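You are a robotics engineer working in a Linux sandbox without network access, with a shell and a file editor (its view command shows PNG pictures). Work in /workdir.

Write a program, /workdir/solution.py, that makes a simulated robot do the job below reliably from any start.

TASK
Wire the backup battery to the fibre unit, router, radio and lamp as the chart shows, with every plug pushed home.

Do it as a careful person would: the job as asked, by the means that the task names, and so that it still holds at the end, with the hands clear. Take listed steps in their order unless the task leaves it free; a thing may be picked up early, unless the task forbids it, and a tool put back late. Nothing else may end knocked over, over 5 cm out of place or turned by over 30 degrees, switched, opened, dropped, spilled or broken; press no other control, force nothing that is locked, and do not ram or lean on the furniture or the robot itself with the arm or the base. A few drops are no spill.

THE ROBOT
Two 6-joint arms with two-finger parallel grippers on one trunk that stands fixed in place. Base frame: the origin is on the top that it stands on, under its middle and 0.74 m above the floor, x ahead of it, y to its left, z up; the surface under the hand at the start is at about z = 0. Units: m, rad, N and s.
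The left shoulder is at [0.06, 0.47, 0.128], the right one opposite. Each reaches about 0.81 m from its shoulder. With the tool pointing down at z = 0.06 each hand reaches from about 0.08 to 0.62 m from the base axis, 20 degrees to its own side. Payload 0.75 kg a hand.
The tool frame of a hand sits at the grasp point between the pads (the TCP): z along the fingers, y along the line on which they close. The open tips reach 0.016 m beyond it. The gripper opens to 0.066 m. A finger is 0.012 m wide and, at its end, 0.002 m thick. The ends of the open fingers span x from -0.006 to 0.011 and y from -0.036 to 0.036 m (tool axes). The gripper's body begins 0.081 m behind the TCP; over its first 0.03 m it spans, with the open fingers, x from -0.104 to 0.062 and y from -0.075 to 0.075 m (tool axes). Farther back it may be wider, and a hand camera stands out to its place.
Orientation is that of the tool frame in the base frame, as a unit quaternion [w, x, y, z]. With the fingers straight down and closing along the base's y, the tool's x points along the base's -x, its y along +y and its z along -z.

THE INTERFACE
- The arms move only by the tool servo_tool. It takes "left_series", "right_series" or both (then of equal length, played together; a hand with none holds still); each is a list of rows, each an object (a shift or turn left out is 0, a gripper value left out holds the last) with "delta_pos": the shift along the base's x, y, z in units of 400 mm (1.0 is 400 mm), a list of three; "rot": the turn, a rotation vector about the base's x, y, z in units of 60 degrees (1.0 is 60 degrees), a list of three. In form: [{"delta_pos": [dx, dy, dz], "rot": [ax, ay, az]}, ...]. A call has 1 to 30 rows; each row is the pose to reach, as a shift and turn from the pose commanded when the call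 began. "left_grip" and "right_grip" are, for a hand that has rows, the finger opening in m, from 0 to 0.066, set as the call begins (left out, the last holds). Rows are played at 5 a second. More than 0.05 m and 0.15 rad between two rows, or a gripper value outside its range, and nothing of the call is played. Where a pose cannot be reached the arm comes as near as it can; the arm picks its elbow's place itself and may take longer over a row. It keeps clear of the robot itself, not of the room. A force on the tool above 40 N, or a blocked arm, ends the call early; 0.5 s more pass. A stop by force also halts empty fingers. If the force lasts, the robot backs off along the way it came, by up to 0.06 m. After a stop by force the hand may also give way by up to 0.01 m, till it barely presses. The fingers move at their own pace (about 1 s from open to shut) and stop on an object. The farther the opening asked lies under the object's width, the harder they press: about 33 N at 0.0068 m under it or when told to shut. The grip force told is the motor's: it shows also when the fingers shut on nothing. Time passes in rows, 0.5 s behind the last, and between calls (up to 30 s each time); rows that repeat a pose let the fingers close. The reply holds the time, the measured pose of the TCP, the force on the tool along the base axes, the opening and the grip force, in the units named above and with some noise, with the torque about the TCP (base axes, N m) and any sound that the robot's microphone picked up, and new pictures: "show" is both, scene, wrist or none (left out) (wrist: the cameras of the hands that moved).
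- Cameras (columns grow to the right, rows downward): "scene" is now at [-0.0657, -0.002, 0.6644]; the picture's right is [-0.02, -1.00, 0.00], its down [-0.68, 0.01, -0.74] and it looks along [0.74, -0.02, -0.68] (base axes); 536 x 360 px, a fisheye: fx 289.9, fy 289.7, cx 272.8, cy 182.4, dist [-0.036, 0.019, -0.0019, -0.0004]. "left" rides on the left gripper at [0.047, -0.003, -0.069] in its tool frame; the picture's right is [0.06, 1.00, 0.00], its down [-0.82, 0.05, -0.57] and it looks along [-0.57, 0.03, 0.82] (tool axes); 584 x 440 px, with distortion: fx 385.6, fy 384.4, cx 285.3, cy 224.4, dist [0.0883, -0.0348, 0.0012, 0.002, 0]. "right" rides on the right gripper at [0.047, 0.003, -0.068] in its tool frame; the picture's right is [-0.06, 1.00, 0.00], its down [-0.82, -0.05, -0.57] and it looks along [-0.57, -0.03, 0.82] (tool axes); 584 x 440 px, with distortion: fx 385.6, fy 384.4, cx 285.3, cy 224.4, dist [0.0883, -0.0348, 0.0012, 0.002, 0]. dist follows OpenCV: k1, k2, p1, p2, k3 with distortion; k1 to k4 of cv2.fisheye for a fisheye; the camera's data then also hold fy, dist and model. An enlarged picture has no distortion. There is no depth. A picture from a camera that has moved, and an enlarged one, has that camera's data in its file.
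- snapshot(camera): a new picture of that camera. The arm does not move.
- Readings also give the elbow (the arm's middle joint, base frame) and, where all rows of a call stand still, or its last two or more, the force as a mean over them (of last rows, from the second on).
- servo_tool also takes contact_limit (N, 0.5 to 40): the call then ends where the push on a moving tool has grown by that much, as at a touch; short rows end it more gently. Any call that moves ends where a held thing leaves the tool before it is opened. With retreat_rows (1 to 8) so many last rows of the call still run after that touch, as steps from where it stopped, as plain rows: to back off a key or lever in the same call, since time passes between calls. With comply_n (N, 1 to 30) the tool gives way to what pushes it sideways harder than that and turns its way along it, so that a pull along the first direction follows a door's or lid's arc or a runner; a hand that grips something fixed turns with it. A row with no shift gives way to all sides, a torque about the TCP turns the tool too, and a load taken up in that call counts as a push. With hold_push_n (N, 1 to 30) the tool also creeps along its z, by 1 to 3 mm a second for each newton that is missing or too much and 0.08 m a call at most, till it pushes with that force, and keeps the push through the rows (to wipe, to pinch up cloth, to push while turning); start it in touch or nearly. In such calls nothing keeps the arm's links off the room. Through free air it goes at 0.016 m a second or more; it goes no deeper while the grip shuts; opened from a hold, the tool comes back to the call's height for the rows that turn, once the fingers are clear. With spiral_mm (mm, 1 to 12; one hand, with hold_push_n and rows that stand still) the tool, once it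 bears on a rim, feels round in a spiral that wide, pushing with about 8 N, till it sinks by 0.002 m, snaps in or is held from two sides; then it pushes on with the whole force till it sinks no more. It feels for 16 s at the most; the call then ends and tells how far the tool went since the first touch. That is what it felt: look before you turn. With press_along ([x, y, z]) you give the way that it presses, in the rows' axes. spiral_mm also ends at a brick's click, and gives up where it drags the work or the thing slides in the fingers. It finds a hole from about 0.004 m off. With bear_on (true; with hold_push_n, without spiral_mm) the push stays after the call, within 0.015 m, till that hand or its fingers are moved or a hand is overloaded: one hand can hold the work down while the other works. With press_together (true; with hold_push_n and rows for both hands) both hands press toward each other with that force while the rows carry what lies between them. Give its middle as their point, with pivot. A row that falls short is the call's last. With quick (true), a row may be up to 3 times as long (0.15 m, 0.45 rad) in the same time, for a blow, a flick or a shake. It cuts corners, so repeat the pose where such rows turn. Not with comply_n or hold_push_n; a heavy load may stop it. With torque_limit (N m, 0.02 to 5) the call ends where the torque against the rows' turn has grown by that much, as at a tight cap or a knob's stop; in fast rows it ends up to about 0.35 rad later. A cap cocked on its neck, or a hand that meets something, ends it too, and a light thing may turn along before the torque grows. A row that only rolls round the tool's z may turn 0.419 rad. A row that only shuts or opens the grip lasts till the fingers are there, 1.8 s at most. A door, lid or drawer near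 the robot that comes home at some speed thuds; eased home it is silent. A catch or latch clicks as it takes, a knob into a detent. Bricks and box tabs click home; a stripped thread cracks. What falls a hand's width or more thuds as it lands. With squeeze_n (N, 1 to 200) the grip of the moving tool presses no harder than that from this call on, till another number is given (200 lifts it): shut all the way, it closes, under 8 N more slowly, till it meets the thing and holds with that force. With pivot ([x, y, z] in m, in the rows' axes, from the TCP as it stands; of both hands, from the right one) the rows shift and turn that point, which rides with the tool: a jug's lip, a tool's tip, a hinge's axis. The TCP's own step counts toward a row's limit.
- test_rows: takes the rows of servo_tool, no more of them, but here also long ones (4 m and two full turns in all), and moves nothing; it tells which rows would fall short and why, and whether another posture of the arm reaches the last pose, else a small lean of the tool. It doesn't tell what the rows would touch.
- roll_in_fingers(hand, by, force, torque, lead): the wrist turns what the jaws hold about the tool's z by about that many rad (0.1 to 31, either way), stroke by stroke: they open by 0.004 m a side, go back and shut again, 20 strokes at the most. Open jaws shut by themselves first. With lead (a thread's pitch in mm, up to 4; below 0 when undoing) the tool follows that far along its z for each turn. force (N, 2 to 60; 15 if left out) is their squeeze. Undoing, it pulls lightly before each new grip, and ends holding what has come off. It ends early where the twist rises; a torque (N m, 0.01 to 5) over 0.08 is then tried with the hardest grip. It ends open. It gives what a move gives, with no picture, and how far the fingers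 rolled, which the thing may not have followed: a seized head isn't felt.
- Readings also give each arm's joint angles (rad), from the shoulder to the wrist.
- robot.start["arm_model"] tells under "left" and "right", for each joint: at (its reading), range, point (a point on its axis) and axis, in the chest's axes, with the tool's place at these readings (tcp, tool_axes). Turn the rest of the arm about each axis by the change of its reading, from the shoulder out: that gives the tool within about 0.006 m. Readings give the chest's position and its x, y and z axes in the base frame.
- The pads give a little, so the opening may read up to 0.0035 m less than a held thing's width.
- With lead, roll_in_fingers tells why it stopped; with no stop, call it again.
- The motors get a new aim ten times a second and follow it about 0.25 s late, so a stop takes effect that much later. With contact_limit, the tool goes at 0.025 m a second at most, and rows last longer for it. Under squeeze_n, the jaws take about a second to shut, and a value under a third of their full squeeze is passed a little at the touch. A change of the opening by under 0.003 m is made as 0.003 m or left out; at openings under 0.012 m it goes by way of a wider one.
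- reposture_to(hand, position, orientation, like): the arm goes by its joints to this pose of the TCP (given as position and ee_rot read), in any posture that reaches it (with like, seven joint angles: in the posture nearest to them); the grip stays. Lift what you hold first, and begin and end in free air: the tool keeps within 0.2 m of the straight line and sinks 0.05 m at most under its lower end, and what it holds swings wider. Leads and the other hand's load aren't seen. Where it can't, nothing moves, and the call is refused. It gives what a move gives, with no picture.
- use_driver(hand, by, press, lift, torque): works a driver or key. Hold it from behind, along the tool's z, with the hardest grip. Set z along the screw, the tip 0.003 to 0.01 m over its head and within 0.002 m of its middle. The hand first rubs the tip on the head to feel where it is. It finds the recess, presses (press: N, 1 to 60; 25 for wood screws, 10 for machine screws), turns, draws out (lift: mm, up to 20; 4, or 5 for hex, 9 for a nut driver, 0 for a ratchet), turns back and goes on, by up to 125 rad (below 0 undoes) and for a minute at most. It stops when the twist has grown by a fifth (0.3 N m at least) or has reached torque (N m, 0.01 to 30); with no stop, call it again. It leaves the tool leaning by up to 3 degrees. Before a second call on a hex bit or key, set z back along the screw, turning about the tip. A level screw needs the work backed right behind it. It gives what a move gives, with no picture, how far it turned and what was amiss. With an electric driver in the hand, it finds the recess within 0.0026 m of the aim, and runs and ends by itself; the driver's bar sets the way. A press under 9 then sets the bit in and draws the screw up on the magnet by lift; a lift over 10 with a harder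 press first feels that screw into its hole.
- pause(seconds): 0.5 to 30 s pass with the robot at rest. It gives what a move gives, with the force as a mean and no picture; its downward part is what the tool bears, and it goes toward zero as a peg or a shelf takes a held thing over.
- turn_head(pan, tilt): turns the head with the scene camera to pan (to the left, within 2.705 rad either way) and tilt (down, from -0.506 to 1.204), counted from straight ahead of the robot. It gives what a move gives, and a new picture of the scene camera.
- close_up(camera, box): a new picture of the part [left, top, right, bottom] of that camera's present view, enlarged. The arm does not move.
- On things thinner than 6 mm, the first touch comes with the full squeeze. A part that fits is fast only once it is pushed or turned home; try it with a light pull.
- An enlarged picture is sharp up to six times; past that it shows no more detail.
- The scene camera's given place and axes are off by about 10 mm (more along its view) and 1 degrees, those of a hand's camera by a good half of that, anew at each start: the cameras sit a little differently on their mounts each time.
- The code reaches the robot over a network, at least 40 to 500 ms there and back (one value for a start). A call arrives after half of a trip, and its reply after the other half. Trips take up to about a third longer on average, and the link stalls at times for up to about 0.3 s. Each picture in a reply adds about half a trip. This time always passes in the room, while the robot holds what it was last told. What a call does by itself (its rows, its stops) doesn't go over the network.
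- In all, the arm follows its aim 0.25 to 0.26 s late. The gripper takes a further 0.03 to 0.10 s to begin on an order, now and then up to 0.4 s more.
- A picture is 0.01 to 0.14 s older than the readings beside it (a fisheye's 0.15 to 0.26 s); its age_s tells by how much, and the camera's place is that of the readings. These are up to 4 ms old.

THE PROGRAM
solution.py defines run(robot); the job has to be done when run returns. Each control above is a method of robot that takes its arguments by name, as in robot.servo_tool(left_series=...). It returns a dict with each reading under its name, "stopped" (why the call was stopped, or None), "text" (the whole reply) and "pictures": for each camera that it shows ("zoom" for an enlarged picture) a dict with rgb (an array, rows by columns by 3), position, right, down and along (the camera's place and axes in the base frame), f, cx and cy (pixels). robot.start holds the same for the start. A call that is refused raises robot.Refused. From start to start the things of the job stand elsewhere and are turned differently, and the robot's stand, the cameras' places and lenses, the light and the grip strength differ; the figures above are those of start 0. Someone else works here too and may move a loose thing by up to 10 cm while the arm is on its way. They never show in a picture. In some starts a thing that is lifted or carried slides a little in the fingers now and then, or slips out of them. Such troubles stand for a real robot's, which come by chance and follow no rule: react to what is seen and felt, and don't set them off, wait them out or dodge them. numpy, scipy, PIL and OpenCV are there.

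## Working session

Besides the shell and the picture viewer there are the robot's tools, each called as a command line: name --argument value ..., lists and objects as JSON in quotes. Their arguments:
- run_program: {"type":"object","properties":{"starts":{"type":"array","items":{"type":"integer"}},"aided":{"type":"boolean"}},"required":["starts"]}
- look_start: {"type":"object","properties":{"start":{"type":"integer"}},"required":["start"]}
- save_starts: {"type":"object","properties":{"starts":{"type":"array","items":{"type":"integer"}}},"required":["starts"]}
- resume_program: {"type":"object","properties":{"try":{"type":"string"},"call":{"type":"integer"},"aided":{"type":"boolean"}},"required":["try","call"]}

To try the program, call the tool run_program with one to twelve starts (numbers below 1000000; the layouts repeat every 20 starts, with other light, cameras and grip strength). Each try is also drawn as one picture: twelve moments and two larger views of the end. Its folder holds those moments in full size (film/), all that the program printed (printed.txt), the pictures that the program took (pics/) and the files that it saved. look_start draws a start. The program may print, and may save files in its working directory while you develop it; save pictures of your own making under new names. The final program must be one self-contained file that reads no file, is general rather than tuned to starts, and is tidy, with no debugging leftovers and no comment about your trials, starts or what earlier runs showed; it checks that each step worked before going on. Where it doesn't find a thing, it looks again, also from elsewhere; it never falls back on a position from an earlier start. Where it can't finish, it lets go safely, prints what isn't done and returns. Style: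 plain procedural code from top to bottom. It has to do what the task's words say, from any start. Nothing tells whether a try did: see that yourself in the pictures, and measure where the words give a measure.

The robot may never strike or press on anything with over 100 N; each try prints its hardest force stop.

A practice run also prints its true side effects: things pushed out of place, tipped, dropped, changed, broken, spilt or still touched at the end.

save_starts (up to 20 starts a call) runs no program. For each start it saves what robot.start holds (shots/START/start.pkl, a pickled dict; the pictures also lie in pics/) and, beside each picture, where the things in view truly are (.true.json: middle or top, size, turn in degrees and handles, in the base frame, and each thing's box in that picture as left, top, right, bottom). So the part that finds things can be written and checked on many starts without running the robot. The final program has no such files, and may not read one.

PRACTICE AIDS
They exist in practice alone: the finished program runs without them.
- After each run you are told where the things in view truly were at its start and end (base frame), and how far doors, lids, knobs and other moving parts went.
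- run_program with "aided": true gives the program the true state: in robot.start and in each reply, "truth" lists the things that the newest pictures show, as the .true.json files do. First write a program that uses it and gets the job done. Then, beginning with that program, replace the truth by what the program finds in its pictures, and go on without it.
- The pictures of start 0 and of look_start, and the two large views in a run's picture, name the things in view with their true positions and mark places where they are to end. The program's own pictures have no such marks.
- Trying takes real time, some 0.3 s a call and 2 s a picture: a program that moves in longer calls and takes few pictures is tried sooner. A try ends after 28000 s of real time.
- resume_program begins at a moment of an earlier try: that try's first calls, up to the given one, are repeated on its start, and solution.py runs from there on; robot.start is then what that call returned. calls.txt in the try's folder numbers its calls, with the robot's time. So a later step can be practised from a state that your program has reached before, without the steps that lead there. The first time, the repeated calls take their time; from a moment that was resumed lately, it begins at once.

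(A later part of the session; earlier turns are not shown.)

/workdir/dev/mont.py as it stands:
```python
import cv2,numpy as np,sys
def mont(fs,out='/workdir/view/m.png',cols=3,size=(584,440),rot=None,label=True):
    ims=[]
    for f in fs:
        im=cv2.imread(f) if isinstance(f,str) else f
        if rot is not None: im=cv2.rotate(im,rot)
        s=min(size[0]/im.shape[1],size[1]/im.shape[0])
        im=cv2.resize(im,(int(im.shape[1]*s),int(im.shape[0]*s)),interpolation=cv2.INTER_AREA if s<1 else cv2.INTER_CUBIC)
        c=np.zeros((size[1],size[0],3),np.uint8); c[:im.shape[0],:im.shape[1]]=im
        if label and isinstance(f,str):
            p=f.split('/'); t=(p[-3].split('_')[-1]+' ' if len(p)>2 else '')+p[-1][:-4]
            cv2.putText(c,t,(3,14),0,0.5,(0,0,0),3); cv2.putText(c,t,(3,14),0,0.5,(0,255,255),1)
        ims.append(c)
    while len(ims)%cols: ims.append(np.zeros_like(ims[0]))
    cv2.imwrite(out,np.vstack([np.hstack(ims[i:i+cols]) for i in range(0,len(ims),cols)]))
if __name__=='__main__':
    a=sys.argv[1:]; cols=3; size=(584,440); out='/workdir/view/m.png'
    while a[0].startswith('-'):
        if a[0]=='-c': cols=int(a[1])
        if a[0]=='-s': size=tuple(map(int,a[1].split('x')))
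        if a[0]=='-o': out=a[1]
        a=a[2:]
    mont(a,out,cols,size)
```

```bash
cd /workdir && grep -v "recognise\| look \| hole" runs/031_start1/trace.txt | cut -c1-220 | head -330
```

```text
15 36 board 0.3927 [0.315 0.033 0.045] 0.9824 [0.3154 0.032 0.045]
17 39 socket USB A 0.9953 [0.3161 0.056 0.044] [-0.9007 -0.9917 -2.059]
19 41 socket USB B 0.9948 [0.3161 0.106 0.044] [-0.893 -1.18 -2.025]
21 44 socket radio 0.9927 [0.3164 0.2304 0.044] [-1.047 -1.269 -1.828]
23 47 socket lamp 0.9913 [0.3175 0.3754 0.045] [-1.201 -0.2534 -1.692]
25 50 socket 12 V 0.9935 [0.3168 0.007 0.045] [-0.79 -0.3062 -2.306]
29 60 socket 9 V 0.9952 [0.3208 -0.049 0.043] [-2.061 -0.1237 0.5637]
31 63 socket router 0.9866 [0.319 -0.1794 0.043] [-1.853 0.4831 0.62]
33 66 socket fibre unit 0.981 [0.316 -0.3238 0.044] [-1.705 0.1503 0.8288]
38 78 chart 0.7438 [[9 V yellow fibre unit] [12 V blue router] [USB A white radio] [USB B orange lamp]]
38 78 9 V yellow [[right 18 20] [right 18 10] [right 14 10] [right 14 20] [right 11 10] [right 11 20] [right 8 10] [right 11 0] [right 8 0] [right 14 0]]
38 78 fibre unit yellow [[right 18 0] [right 14 0] [right 22 0] [right 18 -10] [right 18 10] [right 11 0] [right 14 -10] [right 14 10] [right 26 0] [right 8 0]]
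38 78 12 V blue [[left 18 -20] [left 14 -10] [left 18 -10] [right 14 20] [right 18 20] [left 22 -20] [right 22 20] [left 22 -10] [left 26 -20] [right 14 10]]
38 78 router blue [[right 18 0] [right 14 0] [right 18 10] [right 11 0] [right 22 0] [right 18 -10] [right 14 10] [right 8 0] [right 18 20] [right 22 10]]
38 78 USB A white [[left 18 0] [left 14 0] [left 22 0] [left 26 0] [left 30 0]]
38 78 radio white [[left 26 0] [left 30 0] [left 34 0]]
38 78 USB B orange [[left 18 0] [left 14 0] [left 22 0] [left 26 0] [left 30 0] [left 34 0]]
38 78 lamp orange [[left 18 0] [left 14 0] [left 22 0] [left 26 0] [left 22 10] [left 26 10] [left 22 20] [left 22 -20] [left 30 10] [left 26 20]]
46 94 shift [0.3611 0.1739 0.008] 108.5 to [0.5173 0.53 0.006] 108.5 {'hand': 'left', 'facing': 0, 'pitch': 0, 'roll': 0}
49 99 pick orange round {'hand': 'left', 'facing': 0, 'pitch': 0, 'roll': 20} [0.3665 0.1671 0.009] 108.2 0.008 9
54 107  down [0.1407 -0.042 -2.405] 0.018
57 111 held 0.9786 [-1.723 -0.048 12.01] [21.57 0.1841 11.56] [-1.729 0.009 -179.4] 0.011
67 132 shift [0.513 0.4203 0.006] 79.23 to [0.4273 0.53 0.005] 79.23 {'hand': 'left', 'facing': 0, 'pitch': 0, 'roll': 0}
70 137 pick white small {'hand': 'left', 'facing': 0, 'pitch': 0, 'roll': 0} [0.5164 0.419 0.005] 78.86 -0.008 2
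75 145  down [-0.2424 -0.6706 -0.4466] 0.018
78 149 held 0.8277 [12.44 0.062 11.13] [32.91 0.1889 10.16] [-4.26 -0.1999 -179.6] 0.016
89 171 shift [0.355 -0.1358 0.008] -94.65 to [0.5173 -0.47 0.006] -94.65 {'hand': 'right', 'facing': 0, 'pitch': 0, 'roll': 0}
92 176 pick yellow round {'hand': 'right', 'facing': 0, 'pitch': 0, 'roll': -10} [0.3532 -0.1354 0.006] -91.99 0.000 0
97 183  down [0.4444 -0.7531 -1.099] 0.016
100 187 held 0.8623 [3.251 0.13 11.14] [26.55 0.1384 11.13] [-0.047 0.000 -180] 0.011
111 211 shift [0.3946 -0.1172 0.007] -97.8 to [0.4273 -0.47 0.006] -97.8 {'hand': 'right', 'facing': 0, 'pitch': 0, 'roll': 0}
114 216 pick blue round {'hand': 'right', 'facing': 0, 'pitch': 0, 'roll': 0} [0.3935 -0.1133 0.008] -97.46 0.000 0
114 216 SETBACK the blue plug cannot be taken this way
118 225 shift [0.3935 -0.1133 0.008] -97.46 to [0.4273 -0.47 0.006] -97.46 {'hand': 'right', 'facing': 0, 'pitch': 0, 'roll': 0}
121 230 pick blue round {'hand': 'right', 'facing': 0, 'pitch': 0, 'roll': -10} [0.3931 -0.1131 0.007] -97.38 0.008 0
126 238  down [-0.6748 -0.8904 -0.9332] 0.016
129 242 held 0.8651 [-4.04 0.1095 10.38] [19.26 0.1764 10.23] [-0.5874 0.001 -179.8] 0.011
134 254 == connect USB B 254.1
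143 270 pick orange flat {'hand': 'left', 'facing': 180, 'pitch': 18, 'roll': 0, 'lean': 0, 'cost': np.float64(31.27254347194655)} [0.4842 0.041 0.008] -101.6 -0.005 0
148 277  down [0.8728 -1.176 -0.547] 0.020
151 281 held 0.9398 [-1.046 0.054 15.83] [-23.08 -0.053 22.44] [-0.5594 16.69 0.3544] 0.016
153 286 held 0.9713 [-1.059 0.059 15.62] [-23.25 0.045 21.65] [-0.6603 15.2 0.1239] 0.016
155 288  sight 0.9863 miss [-26.22 0.3738 2.858] gap 30.58 [0.052 -0.4051 -0.015] at [315.7 105.3 43.34] [-1.152 -1.35 -1.712] F [11.7 -11.1 -1.1]
157 290  sight 0.9637 miss [-20.04 -0.447 0.2443] gap 28.53 [0.2123 0.3757 -0.011] at [315.7 105.3 43.47] [-1.128 -1.196 -1.733] F [10.5 -10.8 -1.8]
158 290 held 0.9568 [-1.005 0.022 15.51] [-23.18 -0.020 21.62] [-0.6198 15.41 0.1893] 0.016
160 292  sight 0.9566 miss [-12.84 1.15 0.2894] gap 21.37 [0.066 0.1167 0.003] at [315.7 105.1 43.39] [-1.124 -1.191 -1.732] F [8.9 -9.8 -2.2]
162 294  sight 0.9504 miss [-11.41 -0.034 0.7495] gap 19.29 [0.005 0.050 0.001] at [315.7 105.1 43.32] [-1.121 -1.188 -1.73] F [10.4 -9.9 -2.1]
164 296  sight 0.9452 miss [-6.465 -1.026 -0.052] gap 15.52 [0.039 0.051 -0.1651] at [315.7 105.1 43.24] [-1.12 -1.183 -1.731] F [9.6 -8.6 -1.6]
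166 298  sight 0.9442 miss [-3.077 -1.002 -0.6126] gap 12.88 [0.024 0.1133 -0.1702] at [315.6 105 43.15] [-1.116 -1.179 -1.729] F [11.6 -10.5 -2.3]
168 301 held 0.9542 [-1.082 0.025 15.42] [-23.37 -0.032 21.11] [-0.6547 14.31 0.224] 0.016
169 301  sight 0.9256 miss [0.9217 -0.7644 0.014] gap 8.315 [0.015 -0.8822 0.474] at [315.6 104.6 43.5] [-1.112 -1.175 -1.729] F [8.3 -8.3 -5.1]
169 301 drive 5 0.010 False slid -0.052
171 303 held 0.9561 [-1.085 0.027 15.43] [-23.37 -0.031 21.11] [-0.6534 14.29 0.2284] 0.016
172 303  sight 0.9354 miss [1.245 -0.8367 -0.009] gap 8.174 [-0.4254 -1.388 0.3696] at [315.6 104.6 43.36] [-1.112 -1.17 -1.731] F [-0.1 6.4 -1.2]
172 303 drive 5 1.51 False slid -0.058
174 305 held 0.9599 [-1.118 0.013 15.51] [-23.42 -0.063 21.12] [-0.5562 14.12 0.2584] 0.016
175 305  sight 0.9554 miss [3.274 -0.1452 -0.1293] gap 6.46 [-0.5247 -1.945 -0.2025] at [315.6 104.8 43.3] [-1.105 -1.169 -1.729] F [10.8 -2.4 4.8]
175 305 drive 5 3.01 True slid -0.1102
177 307 held 0.9602 [-1.118 0.061 15.51] [-23.42 -0.019 21.12] [-0.5477 14.11 0.2677] 0.016
178 307  sight 0.9575 miss [3.484 -0.031 -0.077] gap 6.066 [-0.4409 -1.574 0.7987] at [315.6 104.7 43.27] [-1.101 -1.169 -1.73] F [23 -15.5 -4.1]
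178 307 drive 8 3.01 True slid -0.11
180 309 held 0.9573 [-1.175 0.082 15.66] [-23.51 0.006 21.14] [-0.7343 13.79 0.2809] 0.016
181 309  sight 0.988 miss [6.842 -0.092 0.7275] gap 1.864 [-0.1416 -2.17 1.114] at [315.6 104.3 42.38] [-1.095 -1.168 -1.727] F [21.4 -14.4 -2.9]
181 309 drive 11 3.01 True slid -0.2039
183 311 held 0.9622 [-1.186 0.086 15.61] [-23.49 0.000 21.21] [-0.5357 14.09 0.2813] 0.016
184 311  sight 0.9805 miss [9.603 0.002 0.092] gap -0.2382 [-0.1009 -1.751 0.4298] at [315.6 104.2 43.03] [-1.087 -1.168 -1.724] F [30.9 -19.1 -3.1]
184 311 drive 14 3.01 True slid -0.2023
185 313 press stopped 17 stopped in row 4 (left hand): the force on the tool passed its limit a
186 313 held 0.9554 [-1.162 0.048 15.58] [-23.47 -0.040 21.18] [-0.5672 14.08 0.2905] 0.016
187 313  sight 0.9785 miss [9.55 -0.010 0.117] gap -0.2371 [0.096 -1.66 0.3859] at [315.6 104.4 43.09] [-1.08 -1.167 -1.721] F [-0.3 -0.4 -0.6]
187 313 drive 17 3.01 True slid -0.1701
190 319 == connect USB B 318.9
192 321 inspect USB B {'hand': 'left', 'facing': 180, 'pitch': 18, 'roll': 0, 'lean': 0, 'cost': np.float64(32.40734005742923)} 0.974 [9.521 0.6202 0.3243] [-0.000 -0.1573 0.1524]
193 321  sight 0.9246 miss [9.514 -0.079 -0.2337] gap -0.2105 [-0.002 -0.1568 0.1549] at [315.6 104.6 44.04] [-1.13 -1.195 -1.736] F [1.4 -1.7 2.3]
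193 321 == connect USB A 320.6
221 380 shift [0.4233 0.4608 0.008] 88.63 to [0.4573 0.105 0.005] -158 {'hand': 'left', 'facing': 0, 'pitch': 0, 'roll': 0}
225 387 pick white flat {'hand': 'left', 'facing': 0, 'pitch': 0, 'roll': 0} [0.4248 0.4579 0.006] 88.78 0.008 0
230 395  down [1.283 -0.3658 0.8068] 0.018
233 399 held 0.8141 [-5.001 -0.040 11.14] [17.69 0.1741 14.89] [14.72 -1.644 -178.9] 0.016
238 412 == connect USB A 412.1
260 452 shift [0.4749 -0.071 0.002] -54.95 to [0.4273 0.090 0.005] 158 {'hand': 'right', 'facing': 0, 'pitch': 10, 'roll': -20}
266 464 pick white flat {'hand': 'right', 'facing': 0, 'pitch': 0, 'roll': 0} [0.4796 -0.075 0.008] -54.71 0.008 0
271 472  down [0.5488 2.274 1.444] 0.017
274 476 held 0.982 [-7.662 -0.2918 9.443] [15.26 0.6424 11.15] [6.63 -1.702 -177.6] 0.016
279 490 == connect USB A 489.8
289 510 pick white flat {'hand': 'left', 'facing': 180, 'pitch': 18, 'roll': 0, 'lean': 0, 'cost': np.float64(34.98989766922424)} [0.3969 0.062 -0.014] -128.6 -0.005 21
289 510 SETBACK the white plug cannot be taken this way
291 514 == connect USB A 514.4
293 519 shift [0.3969 0.062 -0.014] -128.6 to [0.4423 0.090 0.005] 167.2 {'hand': 'left', 'facing': 0, 'pitch': 0, 'roll': 0}
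297 529 pick white flat {'hand': 'left', 'facing': 0, 'pitch': -10, 'roll': 0} [0.4038 0.080 -0.002] -128.9 -0.008 5
302 536  down [-0.4136 -0.011 -5.407] 0.011
305 540 held 0.5311 [10.91 -1.008 19.53] [31.51 -0.9326 29.75] [40.74 6.989 -173.9] 0.018
305 540 SETBACK the white plug is not between the fingers
308 546 == connect USB A 546.3
315 561 pick white flat {'hand': 'left', 'facing': 180, 'pitch': 18, 'roll': 0, 'lean': 0, 'cost': np.float64(34.98989766922424)} [0.3988 0.058 -0.014] -125.9 -0.005 12
315 561 SETBACK the white plug cannot be taken this way
317 565 == connect USB A 565.1
319 570 shift [0.3988 0.058 -0.014] -125.9 to [0.4423 0.090 0.005] 166.5 {'hand': 'left', 'facing': 0, 'pitch': 0, 'roll': 0}
323 579 pick white flat {'hand': 'left', 'facing': 0, 'pitch': -10, 'roll': 0} [0.4061 0.076 0.014] -125.9 0.008 2
328 586  down [0.4533 -0.7555 0.3328] 0.026
331 591 held 0.8179 [-7.454 0.3367 13.99] [15.34 0.6871 17.04] [12 -19.16 -178.5] 0.017
335 601 == connect USB A 601.4
358 642 shift [0.4455 0.084 -0.012] 56.82 to [0.3823 0.075 0.005] -158 {'hand': 'left', 'facing': 0, 'pitch': -10, 'roll': 0}
361 647 pick white flat {'hand': 'left', 'facing': 0, 'pitch': 0, 'roll': 0} [0.443 0.083 0.015] 56.63 -0.004 4
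366 654  down [-0.1748 -0.9932 2.774] 0.025
369 658 held 0.7876 [7.93 -0.3235 15.42] [30.93 -0.1351 15.37] [-0.2727 14.87 -178.9] 0.016
374 672 == connect 9 V 672.1
384 692 pick yellow round {'hand': 'right', 'facing': 180, 'pitch': 18, 'roll': 0, 'lean': 20, 'cost': np.float64(35.38282320516947)} [0.405 -0.001 0.003] 115 -0.005 0
389 700  down [1.01 0.017 0.6613] 0.016
392 704 held 0.9909 [-2.183 0.039 12.38] [-24.27 -0.2185 19.8] [0.1025 18.57 0.6272] 0.011
394 709 held 0.9895 [-1.979 0.048 12.04] [-24.01 -0.297 19.62] [-19.68 18.64 4.144] 0.011
396 710  sight 0.9856 miss [-30.25 0.6401 0.875] gap 37.36 [-0.2143 -0.094 -0.6605] at [319.2 -49.53 40.96] [-2.083 -0.049 1.249] F [12.8 10.4 -2.1]
398 713  sight 0.9586 miss [-24.17 -0.2883 -0.071] gap 33.79 [-0.1062 -0.2868 -0.3935] at [318.8 -49.11 40.77] [-2.075 -0.2321 1.317] F [12.9 11.9 -2.2]
399 713 held 0.9963 [-1.922 0.067 11.95] [-23.93 -0.2444 19.59] [-19.69 18.8 4.092] 0.011
401 715  sight 0.9427 miss [-17.65 -0.7194 1.188] gap 24.34 [-0.007 -0.1072 0.060] at [318.8 -49.02 40.64] [-2.075 -0.2323 1.316] F [12.8 10.9 -1.2]
403 718  sight 0.939 miss [-12.33 0.4478 0.9149] gap 19.71 [0.092 -0.072 0.033] at [318.8 -49.13 40.76] [-2.076 -0.232 1.316] F [12.3 10.8 -1.7]
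405 720  sight 0.9486 miss [-7.235 0.2773 -0.2302] gap 17.03 [0.1147 -0.031 0.081] at [318.8 -49.07 40.81] [-2.076 -0.2314 1.316] F [11.5 12.3 -2.1]
407 722  sight 0.9375 miss [-2.377 0.6142 0.3697] gap 10.86 [-0.045 0.2348 0.1192] at [318.8 -49.04 40.79] [-2.075 -0.231 1.318] F [12.5 11.5 -3.1]
409 725 held 0.9923 [-1.91 0.086 11.94] [-23.91 -0.1562 19.61] [-19.72 18.93 3.941] 0.011
410 725  sight 0.958 miss [2.257 -0.025 0.7781] gap 5.401 [-0.1997 0.5626 0.3398] at [318.8 -48.88 40.89] [-2.074 -0.2311 1.319] F [11.1 11 -2.6]
410 725 drive 5 0.010 False slid 0.015
412 727 held 0.9847 [-1.778 0.080 12.26] [-23.29 -0.1626 21.2] [-19.63 22.24 4.525] 0.011
413 727  sight 0.9233 miss [5.237 -0.5476 -1.19] gap 5.084 [-0.097 2.867 -1.229] at [318.8 -48.92 40.88] [-2.073 -0.2312 1.32] F [3.5 -1.6 4]
413 727 drive 5 1.51 True slid 0.035
415 729 held 0.9952 [-1.756 0.074 12.24] [-23.27 -0.1771 21.17] [-19.63 22.21 4.54] 0.011
416 729  sight 0.9124 miss [7.036 -0.5813 -1.194] gap 3.444 [0.010 2.462 -2.053] at [318.8 -49.11 40.78] [-2.072 -0.2313 1.321] F [22.6 16 -3.6]
416 729 drive 8 1.51 True slid 0.062
418 731 held 0.9951 [-1.734 0.043 12.29] [-23.22 -0.2834 21.3] [-19.59 22.37 4.754] 0.011
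419 731  sight 0.9332 miss [7.27 -0.6023 -1.186] gap 3.059 [-0.1781 2.754 -2.606] at [318.8 -49.09 40.6] [-2.071 -0.2314 1.323] F [21.5 12.5 -6.5]
419 731 drive 11 1.51 True slid 0.065
421 733 held 0.9963 [-1.636 -0.004 12.43] [-23.03 -0.4788 21.65] [-19.5 22.89 5.216] 0.011
422 733  sight 0.9225 miss [7.706 -0.7114 -1.326] gap 2.699 [-0.1419 3.132 -3.263] at [318.8 -49.12 40.74] [-2.07 -0.2315 1.324] F [23.5 12.5 -7]
422 733 drive 14 1.51 True slid 0.1128
424 735 held 0.9959 [-1.294 -0.022 12.46] [-22.56 -0.5712 21.96] [-19.45 23.57 5.522] 0.011
425 735  sight 0.8893 miss [9.161 -0.855 -1.497] gap 1.491 [-0.054 3.279 -3.878] at [318.8 -49.3 40.46] [-2.07 -0.2315 1.324] F [29.8 14.7 -7.4]
425 735 drive 17 1.51 True slid 0.4229
426 737 press stopped 20 stopped in row 3 (right hand): the force on the tool passed its limit 
427 737 held 0.9951 [-1.213 0.029 12.43] [-22.44 -0.4745 22.02] [-19.47 23.84 5.455] 0.011
428 737  sight 0.8793 miss [9.251 -0.8884 -1.595] gap 1.445 [0.016 3.529 -3.976] at [318.8 -48.94 40.84] [-2.069 -0.2315 1.324] F [-0.7 -1.5 -0.9]
428 737 drive 20 1.51 True slid 0.5111
431 742 == connect 9 V 742.4
433 744 inspect 9 V {'hand': 'right', 'facing': 180, 'pitch': 18, 'roll': 0, 'lean': 20, 'cost': np.float64(36.34293515952139)} 0.9727 [9.598 0.3015 -1.44] [-0.035 2.299 -1.748]
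434 744  sight 0.9718 miss [9.596 -0.9042 -2.061] gap 1.751 [-0.035 2.3 -1.748] at [318.8 -50.29 41.43] [-2.075 -0.2316 1.317] F [-2.7 -3.1 0.5]
440 760 behind 0.000 [-2.487 -0.7188 6.437]
440 760 SETBACK the fingers missed the collar of the yellow plug
443 766 == connect 9 V 765.5
445 767 inspect 9 V {'hand': 'right', 'facing': 180, 'pitch': 18, 'roll': 0, 'lean': 20, 'cost': np.float64(36.34293515952139)} 0.9771 [9.582 0.1464 -1.275] [0.000 -0.4013 -0.063]
446 767  sight 0.9637 miss [9.579 -0.8411 -2.002] gap 2.552 [0.001 -0.4008 -0.064] at [318.8 -50.07 41.53] [-2.074 -0.2316 1.317] F [1.1 1.1 4]
452 781 behind 0.006 [0.4658 -1.079 3.48]
452 781  behind 8 [7.081 -0.1159 0.2155] [7 7.1 0.1]
453 782  behind 12 [8.726 1.626 0.9199] [17.6 9.4 0.8]
454 784   aside [8.726 1.388 0.608] [-5.6 -9.3 1]
455 786  behind 15 [9.636 1.717 0.080] [26.4 14.6 0.4]
456 787   aside [9.428 2.129 0.3177] [-1.9 -6.4 0.4]
457 789  behind 18 [9.277 2.218 0.2705] [31.4 15.8 -0.4]
458 791   aside [9.524 2.246 0.6796] [-6 -9.6 0.1]
459 792 press stopped 18 stopped in row 5 (right hand): the force on the tool passed its limit 
459 792  behind end [9.608 2.384 0.671] [-1.2 -1.2 -0.4]
462 798 == connect 9 V 798.1
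464 800 inspect 9 V {'hand': 'right', 'facing': 180, 'pitch': 18, 'roll': 0, 'lean': 20, 'cost': np.float64(36.34293515952139)} 0.9852 [11.7 -0.087 -1.058] [-0.020 0.9591 -2.347]
465 800  sight 0.9462 miss [11.7 -1.038 -1.964] gap 0.1376 [-0.019 0.9591 -2.348] at [318.8 -50.03 41.71] [-2.074 -0.2322 1.318] F [1.9 1.6 4.1]
< truncated lines 162-172 >
...2.283 -0.9006 1.359] F [11.2 15.3 -2.4]
501 857  sight 0.8937 miss [-3.608 -0.2872 -0.099] gap 13.05 [-0.1043 0.040 -0.024] at [318.5 1.393 40.05] [-2.282 -0.8995 1.361] F [12.6 13.9 -1.5]
503 860 held 0.9858 [-3.544 0.070 12.45] [-26.23 -0.1949 17.73] [-19.83 12.87 2.93] 0.011
504 860  sight 0.8128 miss [1.555 -0.3924 -1.059] gap 8.892 [-0.060 1.322 -0.3509] at [318.5 1.456 40.15] [-2.281 -0.8994 1.363] F [10.9 12.6 -2.9]
504 860 drive 5 0.010 False slid 0.035
506 862 held 0.9622 [-3.593 0.036 12.53] [-26.28 -0.2148 17.83] [-19.83 12.91 2.902] 0.011
507 862  sight 0.974 miss [4.787 -0.3196 -0.88] gap 5.465 [0.2592 1.024 -0.3732] at [318.5 1.408 39.99] [-2.28 -0.8994 1.365] F [11 11.3 -5.7]
507 862 drive 5 1.51 True slid -0.031
509 864 held 0.9915 [-3.545 0.031 12.51] [-26.2 -0.2504 17.92] [-19.82 13.19 3.03] 0.011
510 864  sight 0.9333 miss [7.711 -0.4182 -1.012] gap 2.84 [0.071 0.6481 -1.381] at [318.5 1.13 40.3] [-2.279 -0.8997 1.366] F [17.6 14.7 -4.6]
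510 864 drive 8 1.51 True slid 0.021
512 866 held 0.9891 [-3.507 0.005 12.54] [-26.15 -0.3499 18.03] [-19.8 13.34 3.238] 0.011
513 866  sight 0.9533 miss [10.65 -0.5221 -1.055] gap -0.1668 [0.004 0.8958 -1.532] at [318.4 1.297 40.05] [-2.278 -0.9 1.368] F [21.5 15 -6.7]
513 866 drive 11 1.51 True slid 0.052
514 869 press stopped 14 stopped in row 5 (right hand): the force on the tool passed its limit 
515 869 held 0.9898 [-3.5 -0.007 12.58] [-26.14 -0.4621 18.06] [-19.77 13.27 3.476] 0.011
516 869  sight 0.9209 miss [10.68 -0.6341 -1.119] gap -0.1409 [-0.1467 0.9242 -2.19] at [318.4 1.555 40.35] [-2.277 -0.9001 1.37] F [5 6.4 2]
516 869 drive 14 1.51 True slid 0.050
519 875 == connect 12 V 874.7
521 876 inspect 12 V {'hand': 'right', 'facing': 180, 'pitch': 14, 'roll': 0, 'lean': 20, 'cost': np.float64(40.63847747653723)} 0.964 [11.36 0.597 -1.2] [-0.014 1.245 -1.313]
522 876  sight 0.9619 miss [11.36 -0.7513 -1.863] gap -0.1894 [-0.014 1.245 -1.314] at [318.5 -0.1256 40.92] [-2.282 -0.9067 1.357] F [1.3 0.7 3.9]
522 876 == connect router 876.3
527 886 shift [0.4263 -0.4199 0.009] -92.92 to [0.4273 -0.175 0.006] 158.2 {'hand': 'right', 'facing': 0, 'pitch': 0, 'roll': 0}
530 892 pick blue round {'hand': 'right', 'facing': 0, 'pitch': 0, 'roll': 0} [0.429 -0.4168 0.007] -92.16 0.000 0
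535 900  down [-0.5649 0.2671 -2.034] 0.018
538 904 held 0.856 [3.135 0.1151 12.54] [26.43 0.5053 12.51] [-0.1044 0.001 -179] 0.011
543 917 == connect router 917
550 930 pick blue round {'hand': 'right', 'facing': 180, 'pitch': 18, 'roll': 0, 'lean': 0, 'cost': np.float64(29.641653814066707)} [0.4252 -0.1811 0.006] 154.4 -0.005 0
555 938  down [0.6122 0.3946 -0.335] 0.018
558 942 held 0.992 [-0.9278 0.1087 12.4] [-23.05 -0.062 19.73] [0.067 18.33 0.4173] 0.011
560 946 held 0.9499 [-0.9789 0.096 12.52] [-23.12 -0.1166 19.78] [0.084 18.15 0.518] 0.011
562 948  sight 0.9473 miss [-29.44 0.3605 1.756] gap 34.98 [-0.8443 0.047 -0.2833] at [318.9 -178.7 43.08] [-2.016 0.2438 0.7195] F [12.1 9.4 -1.9]
564 950  sight 0.9126 miss [-22.61 -0.065 0.7114] gap 30.37 [-0.056 0.2387 0.061] at [318.6 -178.7 42.93] [-2.07 0.245 0.8405] F [10 8.2 -2.7]
565 950 held 0.9693 [-0.9499 0.094 12.48] [-23.08 -0.1233 19.76] [0.086 18.2 0.53] 0.011
567 952  sight 0.886 miss [-13.06 -0.083 1.827] gap 19.04 [-0.19 -0.1544 -0.2706] at [318.6 -178.3 42.99] [-2.067 0.2447 0.8415] F [11.1 8.6 -1.6]
569 954  sight 0.8948 miss [-10.82 -0.2808 0.4212] gap 19.31 [0.1757 0.084 0.2909] at [318.6 -178.5 42.89] [-2.066 0.2456 0.8419] F [10.6 9.2 -2.6]
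571 956  sight 0.8809 miss [-7.102 -1.146 -0.4727] gap 17.3 [-0.2463 -0.094 -0.294] at [318.6 -178.3 42.97] [-2.067 0.2464 0.842] F [7 6.2 -4]
573 958  sight 0.9197 miss [-3.083 -0.5987 0.8184] gap 11.03 [-0.143 -0.1374 -0.1831] at [318.6 -178.3 42.66] [-2.066 0.2466 0.8427] F [10.2 8.9 -2.3]
575 961 held 0.9803 [-0.8839 0.092 12.49] [-22.84 -0.1314 20.29] [0.082 19.57 0.547] 0.011
576 961  sight 0.9078 miss [1.412 0.020 -0.7539] gap 8.598 [-0.065 1.411 -0.3397] at [318.5 -178.1 42.71] [-2.065 0.2468 0.8441] F [10.7 7.8 -2.9]
576 961 drive 5 0.010 False slid 0.059
578 963 held 0.9522 [-0.8598 0.089 12.59] [-22.73 -0.1425 20.63] [0.083 20.19 0.5672] 0.011
579 963  sight 0.9607 miss [3.524 0.049 -0.6682] gap 6.12 [0.3266 1.965 -0.1833] at [318.5 -178.2 42.9] [-2.064 0.2465 0.8452] F [6.7 2 -9.1]
579 963 drive 5 1.51 True slid 0.050
581 965 held 0.9508 [-0.8331 0.081 12.62] [-22.67 -0.1506 20.74] [0.081 20.41 0.566] 0.011
582 965  sight 0.9818 miss [5.378 0.036 -0.7353] gap 4.413 [0.321 1.851 -0.7032] at [318.5 -178.4 42.69] [-2.064 0.2464 0.8458] F [21.4 11.7 -3.7]
582 965 drive 8 1.51 True slid 0.067
584 967 held 0.9483 [-0.8246 0.069 12.65] [-22.67 -0.2358 20.75] [0.114 20.34 0.7459] 0.011
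585 967  sight 0.9809 miss [8.442 -0.025 -0.7541] gap 1.489 [0.1117 1.494 -1.297] at [318.5 -178.6 42.52] [-2.066 0.2463 0.8463] F [23.6 11.1 -3.6]
585 967 drive 11 1.51 True slid 0.066
587 969 held 0.9421 [-0.8094 0.047 12.66] [-22.67 -0.262 20.71] [0.1168 20.2 0.7562] 0.011
588 969  sight 0.9659 miss [10.2 -0.113 -0.8947] gap -0.078 [-0.121 1.487 -1.344] at [318.5 -178.6 42.73] [-2.067 0.2462 0.8464] F [33.5 16.9 -4.7]
588 969 drive 14 1.51 True slid 0.076
589 971 press stopped 17 stopped in row 3 (right hand): the force on the tool passed its limit 
590 971 held 0.9479 [-0.8052 0.079 12.68] [-22.7 -0.2381 20.65] [0.121 20.02 0.7733] 0.011
591 971  sight 0.9542 miss [10.28 -0.1571 -0.9277] gap -0.081 [-0.2766 1.416 -1.433] at [318.5 -178.4 42.86] [-2.067 0.2462 0.8473] F [-0.7 0.2 -0.9]
591 971 drive 17 1.51 True slid 0.075
594 977 == connect router 977
596 979 inspect router {'hand': 'right', 'facing': 180, 'pitch': 18, 'roll': 0, 'lean': 0, 'cost': np.float64(30.31645025025351)} 0.8381 [11.04 0.201 0.6104] [0.012 -1.751 -0.7852]
597 979  sight 0.988 miss [11.04 -0.1362 0.2049] gap -1.435 [0.011 -1.751 -0.7849] at [318.6 -179 43.34] [-2.071 0.2453 0.8403] F [-0.9 -1.6 2.4]
597 979 == connect fibre unit 978.7
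602 986 shift [0.5108 -0.4319 0.005] -86.11 to [0.4423 -0.33 0.006] 158 {'hand': 'right', 'facing': 0, 'pitch': 0, 'roll': 0}
605 992 pick yellow round {'hand': 'right', 'facing': 0, 'pitch': 0, 'roll': 0} [0.5137 -0.4249 0.007] -85.46 0.000 0
610 999  down [-0.689 0.9823 0.6532] 0.018
613 1003 held 0.8709 [4.275 0.1235 9.962] [27.57 0.3364 9.929] [-0.1242 0.001 -179.5] 0.011
618 1016 == connect fibre unit 1016
626 1034 pick yellow round {'hand': 'right', 'facing': 180, 'pitch': 18, 'roll': -10, 'lean': 0, 'cost': np.float64(28.804971004536338)} [0.4338 -0.356 0.009] -168.6 -0.005 3
631 1041  down [-0.349 -0.2833 -1.047] 0.021
634 1045 held 0.9934 [0.1188 0.1214 13.74] [-22.06 -0.036 20.88] [0.060 17.86 0.3827] 0.011
636 1048 held 0.938 [0.1045 0.1152 13.76] [-22.07 -0.049 20.91] [0.063 17.85 0.3996] 0.011
638 1050  sight 0.9211 miss [-27.08 0.5664 4.247] gap 28.16 [-0.3806 0.1539 -0.3631] at [316.4 -323.4 43.74] [-1.957 -0.008 1.059] F [10.1 4.1 -1.7]
640 1052  sight 0.8897 miss [-20.22 -0.5547 0.4889] gap 28.47 [0.1181 0.2721 -0.1707] at [316.8 -323.2 43.77] [-1.824 -0.025 0.9068] F [9.9 4.4 -2.6]
641 1052 held 0.8841 [0.1263 0.1163 13.74] [-22.04 -0.082 20.92] [0.076 17.93 0.4844] 0.011
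643 1054  sight 0.866 miss [-14.37 0.041 -0.2783] gap 24.15 [0.065 0.098 0.1858] at [316.8 -323.4 43.62] [-1.826 -0.030 0.9062] F [10 4 -2.2]
645 1056  sight 0.868 miss [-11.04 0.9416 0.3561] gap 19.71 [-0.085 -0.014 0.042] at [316.8 -323.1 43.71] [-1.827 -0.027 0.9064] F [10.1 5 -2.4]
647 1059  sight 0.8982 miss [-7.358 0.3138 0.6797] gap 15.49 [-0.1298 0.013 0.1717] at [316.7 -323.2 43.79] [-1.83 -0.026 0.906] F [9.5 3.8 -2.5]
649 1061  sight 0.9347 miss [-3.597 0.3141 1.006] gap 11.18 [-0.1597 0.1741 0.208] at [316.7 -323 43.29] [-1.831 -0.026 0.9061] F [9.6 3.5 -2]
651 1064 held 0.9417 [-0.095 0.1039 14.1] [-22.32 -0.146 21.11] [0.097 17.5 0.6093] 0.011
652 1064  sight 0.9385 miss [1.425 0.023 -0.2359] gap 8.342 [-0.109 -0.2686 -0.2925] at [316.7 -323.1 43.55] [-1.831 -0.025 0.9062] F [10.5 4.6 -2.4]
652 1064 drive 5 0.010 False slid -0.3206
654 1066 held 0.9901 [0.1287 0.082 13.87] [-21.9 -0.365 21.45] [0.1696 18.98 1.092] 0.011
655 1066  sight 0.9481 miss [6.838 -0.045 -0.030] gap 2.376 [0.3325 0.3653 -1.155] at [316.7 -323.1 43.39] [-1.831 -0.025 0.9062] F [13.6 4.1 -3.1]
655 1066 drive 8 0.010 True slid -0.037
657 1068 held 0.9795 [0.219 0.086 13.79] [-21.82 -0.315 21.33] [0.1517 18.88 0.9787] 0.011
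658 1068  sight 0.938 miss [9.235 -0.081 -0.1451] gap 0.044 [-0.075 0.6684 -1.016] at [316.7 -323 43.5] [-1.831 -0.025 0.9066] F [30.8 8.9 -2.6]
658 1068 drive 11 0.010 True slid 0.072
660 1070 held 0.8888 [2.8 0.098 13.64] [-19.34 -0.019 20.88] [0.048 18.12 0.2844] 0.011
661 1070  sight 0.9413 miss [9.125 0.014 0.1267] gap 0.013 [-0.1355 -0.049 -0.8285] at [316.7 -323 43.16] [-1.831 -0.025 0.9071] F [33.3 9.8 -5.3]
661 1070 drive 14 0.010 True slid 2.577
664 1077 == connect fibre unit 1077
666 1078 inspect fibre unit {'hand': 'right', 'facing': 180, 'pitch': 18, 'roll': 0, 'lean': 0, 'cost': np.float64(29.087499558414308)} 0.9749 [9.401 0.512 0.037] [-0.002 0.4033 -0.4463]
667 1078  sight 0.9716 miss [9.4 -0.052 -0.2326] gap 0.099 [-0.002 0.4035 -0.4462] at [316.8 -323.8 44.05] [-1.824 -0.025 0.9067] F [-5 -1.8 1.8]
667 1078 == connect radio 1078
699 1129 SETBACK no loose white plug is in sight
701 1134 == connect radio 1134
733 1183 SETBACK no loose white plug is in sight
735 1188 == connect radio 1188
767 1236 SETBACK no loose white plug is in sight
769 1241 == connect radio 1241
801 1290 SETBACK no loose white plug is in sight
803 1294 == connect radio 1294
835 1344 SETBACK no loose white plug is in sight
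837 1348 == connect radio 1348
869 1396 SETBACK no loose white plug is in sight
871 1401 == connect radio 1401
885 1423 shift [0.3664 0.068 0.016] 8.857 to [0.4423 0.205 0.005] -158 {'hand': 'left', 'facing': 180, 'pitch': 0, 'roll': 0}
889 1432 pick white small {'hand': 'left', 'facing': 180, 'pitch': -20, 'roll': 0} [0.3715 0.059 0.013] -8.943 0.008 0
889 1432 SETBACK the white plug cannot be taken this way
891 1436 == connect lamp 1436
899 1454 pick orange round {'hand': 'left', 'facing': 180, 'pitch': 22, 'roll': 0, 'lean': -20, 'cost': np.float64(34.55698178469015)} [0.4872 0.4452 0.007] 60.22 -0.005 0
904 1462  down [-0.6293 0.6427 -0.2485] 0.019
907 1465 held 0.9818 [-0.7608 -0.023 14.43] [-22.44 -0.069 22.98] [0.021 21.52 0.1102] 0.011
910 1473 held 0.9445 [-0.7418 -0.057 14.48] [-22.46 -0.3741 22.91] [19.92 21.12 -2.939] 0.011
912 1475  sight 0.9721 miss [-31.23 -0.4082 3.92] gap 31.52 [-0.6179 0.5007 -0.979] at [319.1 375.5 43.39] [-1.597 -0.8223 -1.586] F [9.3 0.1 -1.2]
914 1477  sight 0.9343 miss [-26.44 0.2363 0.085] gap 35.45 [-0.2678 0.2039 -0.1321] at [318.4 375.4 43.33] [-1.615 -0.9742 -1.267] F [9.7 -1.3 -1.8]
915 1477 held 0.9424 [-0.774 -0.047 14.54] [-22.52 -0.3396 22.89] [19.91 20.93 -2.965] 0.011
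917 1480  sight 0.9174 miss [-17.69 0.1557 0.2863] gap 26.43 [-0.2384 -0.092 0.18] at [318.4 375.3 43.48] [-1.612 -0.9752 -1.266] F [9.4 -0.5 -2.4]
919 1483  sight 0.9145 miss [-10.85 0.1188 -0.6589] gap 21.52 [-0.031 -0.1499 -0.009] at [318.4 375.1 43.69] [-1.611 -0.9739 -1.267] F [8.3 0.5 -1.9]
921 1485  sight 0.9222 miss [-6.968 -0.217 -0.019] gap 16.36 [-0.081 -0.1271 0.068] at [318.4 375 43.81] [-1.61 -0.9733 -1.267] F [9.9 -0.8 -1.8]
923 1487  sight 0.9376 miss [-3.496 -0.3422 -0.151] gap 13.07 [0.030 -0.014 0.1083] at [318.4 374.9 43.86] [-1.609 -0.9728 -1.268] F [10.1 -0.6 -1.7]
925 1489 held 0.961 [-0.6884 -0.006 14.82] [-22 -0.168 24.24] [19.74 23.69 -3.766] 0.011
926 1489  sight 0.9603 miss [1.317 0.3613 -0.6229] gap 7.958 [0.1944 2.808 1.396] at [318.4 374.9 43.79] [-1.608 -0.9723 -1.268] F [10.9 -0.2 -3.1]
926 1489 drive 5 0.010 False slid -0.019
928 1492 held 0.9732 [-0.6001 -0.023 14.67] [-21.87 -0.1971 24.19] [19.74 23.93 -3.779] 0.011
929 1492  sight 0.9863 miss [5.456 0.3959 -0.6806] gap 3.944 [0.4864 2.692 1.454] at [318.4 374.7 44.03] [-1.606 -0.9726 -1.268] F [17.4 -1 -6.2]
929 1492 drive 8 0.010 True slid 0.1158
931 1494 held 0.9682 [-0.6262 -0.016 14.77] [-21.9 -0.1782 24.26] [19.74 23.87 -3.798] 0.011
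932 1494  sight 0.9708 miss [10.27 0.6216 -0.9661] gap -0.1592 [0.5317 1.963 1.602] at [318.4 374.6 44.08] [-1.605 -0.9729 -1.27] F [27.9 -1.8 -5.4]
932 1494 drive 11 0.010 True slid 0.056
934 1496 held 0.9774 [3.705 0.025 13.86] [-17.71 -0.1303 23.04] [19.75 23.02 -3.665] 0.011
935 1496  sight 0.9692 miss [10.38 0.5722 -0.9879] gap -0.216 [0.7278 1.637 1.429] at [318.4 374.5 44.1] [-1.604 -0.9729 -1.269] F [35.4 -3.1 -5.3]
935 1496 drive 14 0.010 True slid 4.425
938 1502 == connect lamp 1502
942 1515 inspect lamp {'hand': 'left', 'facing': 180, 'pitch': 18, 'roll': 0, 'lean': 0, 'cost': np.float64(29.067170346149755)} 0.9468 [11.68 1.688 -0.4716] [0.006 1.047 0.71]
943 1515  sight 0.6556 miss [11.68 0.1145 -1.929] gap -0.2554 [0.006 1.047 0.7103] at [318.3 373.8 44.83] [-1.615 -0.9742 -1.267] F [1 0.5 4.2]
943 1515 == connect USB B 1515
945 1519 inspect USB B {'hand': 'left', 'facing': 180, 'pitch': 18, 'roll': 0, 'lean': 0, 'cost': np.float64(32.40734005742923)} 0.8107 [9.469 0.4282 0.4667] [0.011 -3.744 -0.3464]
946 1519  sight 0.7036 miss [9.466 0.046 0.037] gap 0.5609 [0.010 -3.744 -0.3438] at [315.7 104.9 43.91] [-1.129 -1.196 -1.736] F [-5.2 4.6 0.8]
946 1519 == connect USB A 1519
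951 1526 shift [0.3671 0.065 0.013] -6.351 to [0.4273 0.075 0.005] 158 {'hand': 'left', 'facing': 0, 'pitch': 0, 'roll': 0}
954 1530 pick white flat {'hand': 'left', 'facing': 0, 'pitch': 0, 'roll': 0} [0.371 0.058 0.015] -9.99 -0.008 0
959 1538  down [0.043 -0.4449 1.443] 0.029
962 1542 held 0.9577 [12.04 0.055 11.47] [32.89 0.2533 21.16] [38.82 -2.54 -175.6] 0.016
967 1556 == connect USB A 1556
973 1566 shift [0.4141 0.090 0.004] 81.11 to [0.4573 0.105 0.005] -158 {'hand': 'left', 'facing': 0, 'pitch': 0, 'roll': 0}
977 1572 pick white flat {'hand': 'left', 'facing': 0, 'pitch': 0, 'roll': 0} [0.4168 0.083 0.003] 80.47 -0.008 0
982 1580  down [-0.508 0.3034 -1.099] 0.016
985 1584 held 0.8476 [13.24 0.031 9.698] [36.23 0.3244 9.397] [-1.189 2.556 -179.3] 0.016
990 1596 == connect USB A 1596
1001 1611 shift [0.4412 0.1021 -0.002] 94.26 to [0.3973 0.045 0.005] -158.6 {'hand': 'left', 'facing': 0, 'pitch': 0, 'roll': 0}
1005 1618 pick white flat {'hand': 'left', 'facing': 0, 'pitch': 0, 'roll': 0} [0.4482 0.1018 0.006] 94.85 -0.008 0
1010 1626  down [-0.2777 0.9493 -0.2777] 0.016
1013 1630 held 0.8353 [12.58 0.046 10.72] [35.39 0.3218 7.772] [-11.53 1.208 -179] 0.016
1018 1643 == connect USB A 1643
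1024 1653 shift [0.397 0.080 0.006] 113 to [0.4273 0.075 0.005] -163.2 {'hand': 'left', 'facing': 0, 'pitch': 0, 'roll': 0}
1028 1662 pick white flat {'hand': 'left', 'facing': 0, 'pitch': 0, 'roll': 10} [0.3987 0.073 0.004] 113.2 -0.008 0
1033 1670  down [-0.2917 1.237 -2.761] 0.016
1036 1674 held 0.8335 [12.46 -0.086 11.04] [35.46 0.3578 10.96] [-0.3368 1.353 -178.9] 0.016
1040 1684 == connect USB A 1684
```

```bash
cd /workdir && awk '$2>=320 && $2<=460' runs/031_start1/trace.txt | cut -c1-200; python3 dev/pv.py 031_start1 320:452
```

```text
192 321 inspect USB B {'hand': 'left', 'facing': 180, 'pitch': 18, 'roll': 0, 'lean': 0, 'cost': np.float64(32.40734005742923)} 0.974 [9.521 0.6202 0.3243] [-0.000 -0.1573 0.1524]
193 321  sight 0.9246 miss [9.514 -0.079 -0.2337] gap -0.2105 [-0.002 -0.1568 0.1549] at [315.6 104.6 44.04] [-1.13 -1.195 -1.736] F [1.4 -1.7 2.3]
193 321 == connect USB A 320.6
195 325 look left 0.060 [[0.4443 -0.036 1.584] [0.4293 -0.009 1.166]]
196 325 recognise white flat 0.6039 0.5795 0.026 True [0.4425 -0.032 0.005]
196 325 recognise white small 0.6039 0.5795 0.051 True [0.4425 -0.032 0.005]
197 325 recognise white flat 0.3531 0.5422 0.002 True [0.4362 -0.017 0.009]
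197 325 recognise white small 0.3531 0.5422 0.3112 True [0.4362 -0.017 0.009]
203 340 look right -0.060 [[0.4533 -0.047 1.59] [0.4383 -0.021 1.202]]
204 340 recognise white flat 0.5487 0.598 0.030 True [0.4519 -0.046 0.007]
204 340 recognise white small 0.5487 0.598 0.033 True [0.4519 -0.046 0.007]
205 340 recognise white flat 0.2961 0.2529 0.000 False [0.4271 -0.006 -0.056]
205 340 recognise white small 0.2961 0.2529 0.000 False [0.4271 -0.006 -0.056]
210 354 look left 0.22 []
214 365 look right -0.22 []
218 376 look left 0.36 [[0.4223 0.464 1.6]]
219 376 recognise white flat 0.9112 0.991 0.000 True [0.4233 0.4608 0.008]
219 376 recognise white small 0.9112 0.991 0.000 True [0.4233 0.4608 0.008]
221 380 shift [0.4233 0.4608 0.008] 88.63 to [0.4573 0.105 0.005] -158 {'hand': 'left', 'facing': 0, 'pitch': 0, 'roll': 0}
225 387 recognise white flat 0.9604 0.8862 0.076 True [0.4248 0.4579 0.006]
225 387 pick white flat {'hand': 'left', 'facing': 0, 'pitch': 0, 'roll': 0} [0.4248 0.4579 0.006] 88.78 0.008 0
227 389 recognise white flat 0.9002 0.8367 0.056 True [0.4244 0.4578 0.006]
230 395  down [1.283 -0.3658 0.8068] 0.018
233 399 held 0.8141 [-5.001 -0.040 11.14] [17.69 0.1741 14.89] [14.72 -1.644 -178.9] 0.016
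238 412 == connect USB A 412.1
241 420 look left 0.060 [[0.4703 -0.069 1.593] [0.4703 0.106 1.557] [0.4553 -0.043 1.152] [0.3973 0.021 1.125]]
242 420 recognise white flat 0.4054 0.4808 0.041 True [0.4706 0.109 0.011]
242 420 recognise white small 0.4054 0.4808 0.4078 True [0.4706 0.109 0.011]
243 420 recognise white flat 0.6071 0.5742 0.011 True [0.4688 -0.065 0.005]
243 420 recognise white small 0.6071 0.5742 0.060 True [0.4688 -0.065 0.005]
244 420 recognise white flat 0.2568 0.3099 0.000 False [0.4033 0.023 0.035]
244 420 recognise white small 0.2568 0.3099 0.009 False [0.4033 0.023 0.035]
245 420 recognise white flat 0.3377 0.4996 0.037 True [0.4607 -0.052 0.006]
245 420 recognise white small 0.3377 0.4996 0.095 True [0.4607 -0.052 0.006]
247 424 look left 0.22 [[0.4653 0.102 1.584]]
248 424 recognise white flat 0.3901 0.4966 0.030 True [0.466 0.1085 0.011]
248 424 recognise white small 0.3901 0.4966 0.4238 True [0.466 0.1085 0.011]
253 437 look right -0.060 [[0.4803 -0.079 1.595]]
254 437 recognise white flat 0.6395 0.9516 1 True [0.4749 -0.071 0.002]
254 437 recognise white small 0.6395 0.9516 0.018 True [0.4749 -0.071 0.002]
260 452 shift [0.4749 -0.071 0.002] -54.95 to [0.4273 0.090 0.005] 158 {'hand': 'right', 'facing': 0, 'pitch': 10, 'roll': -20}
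```

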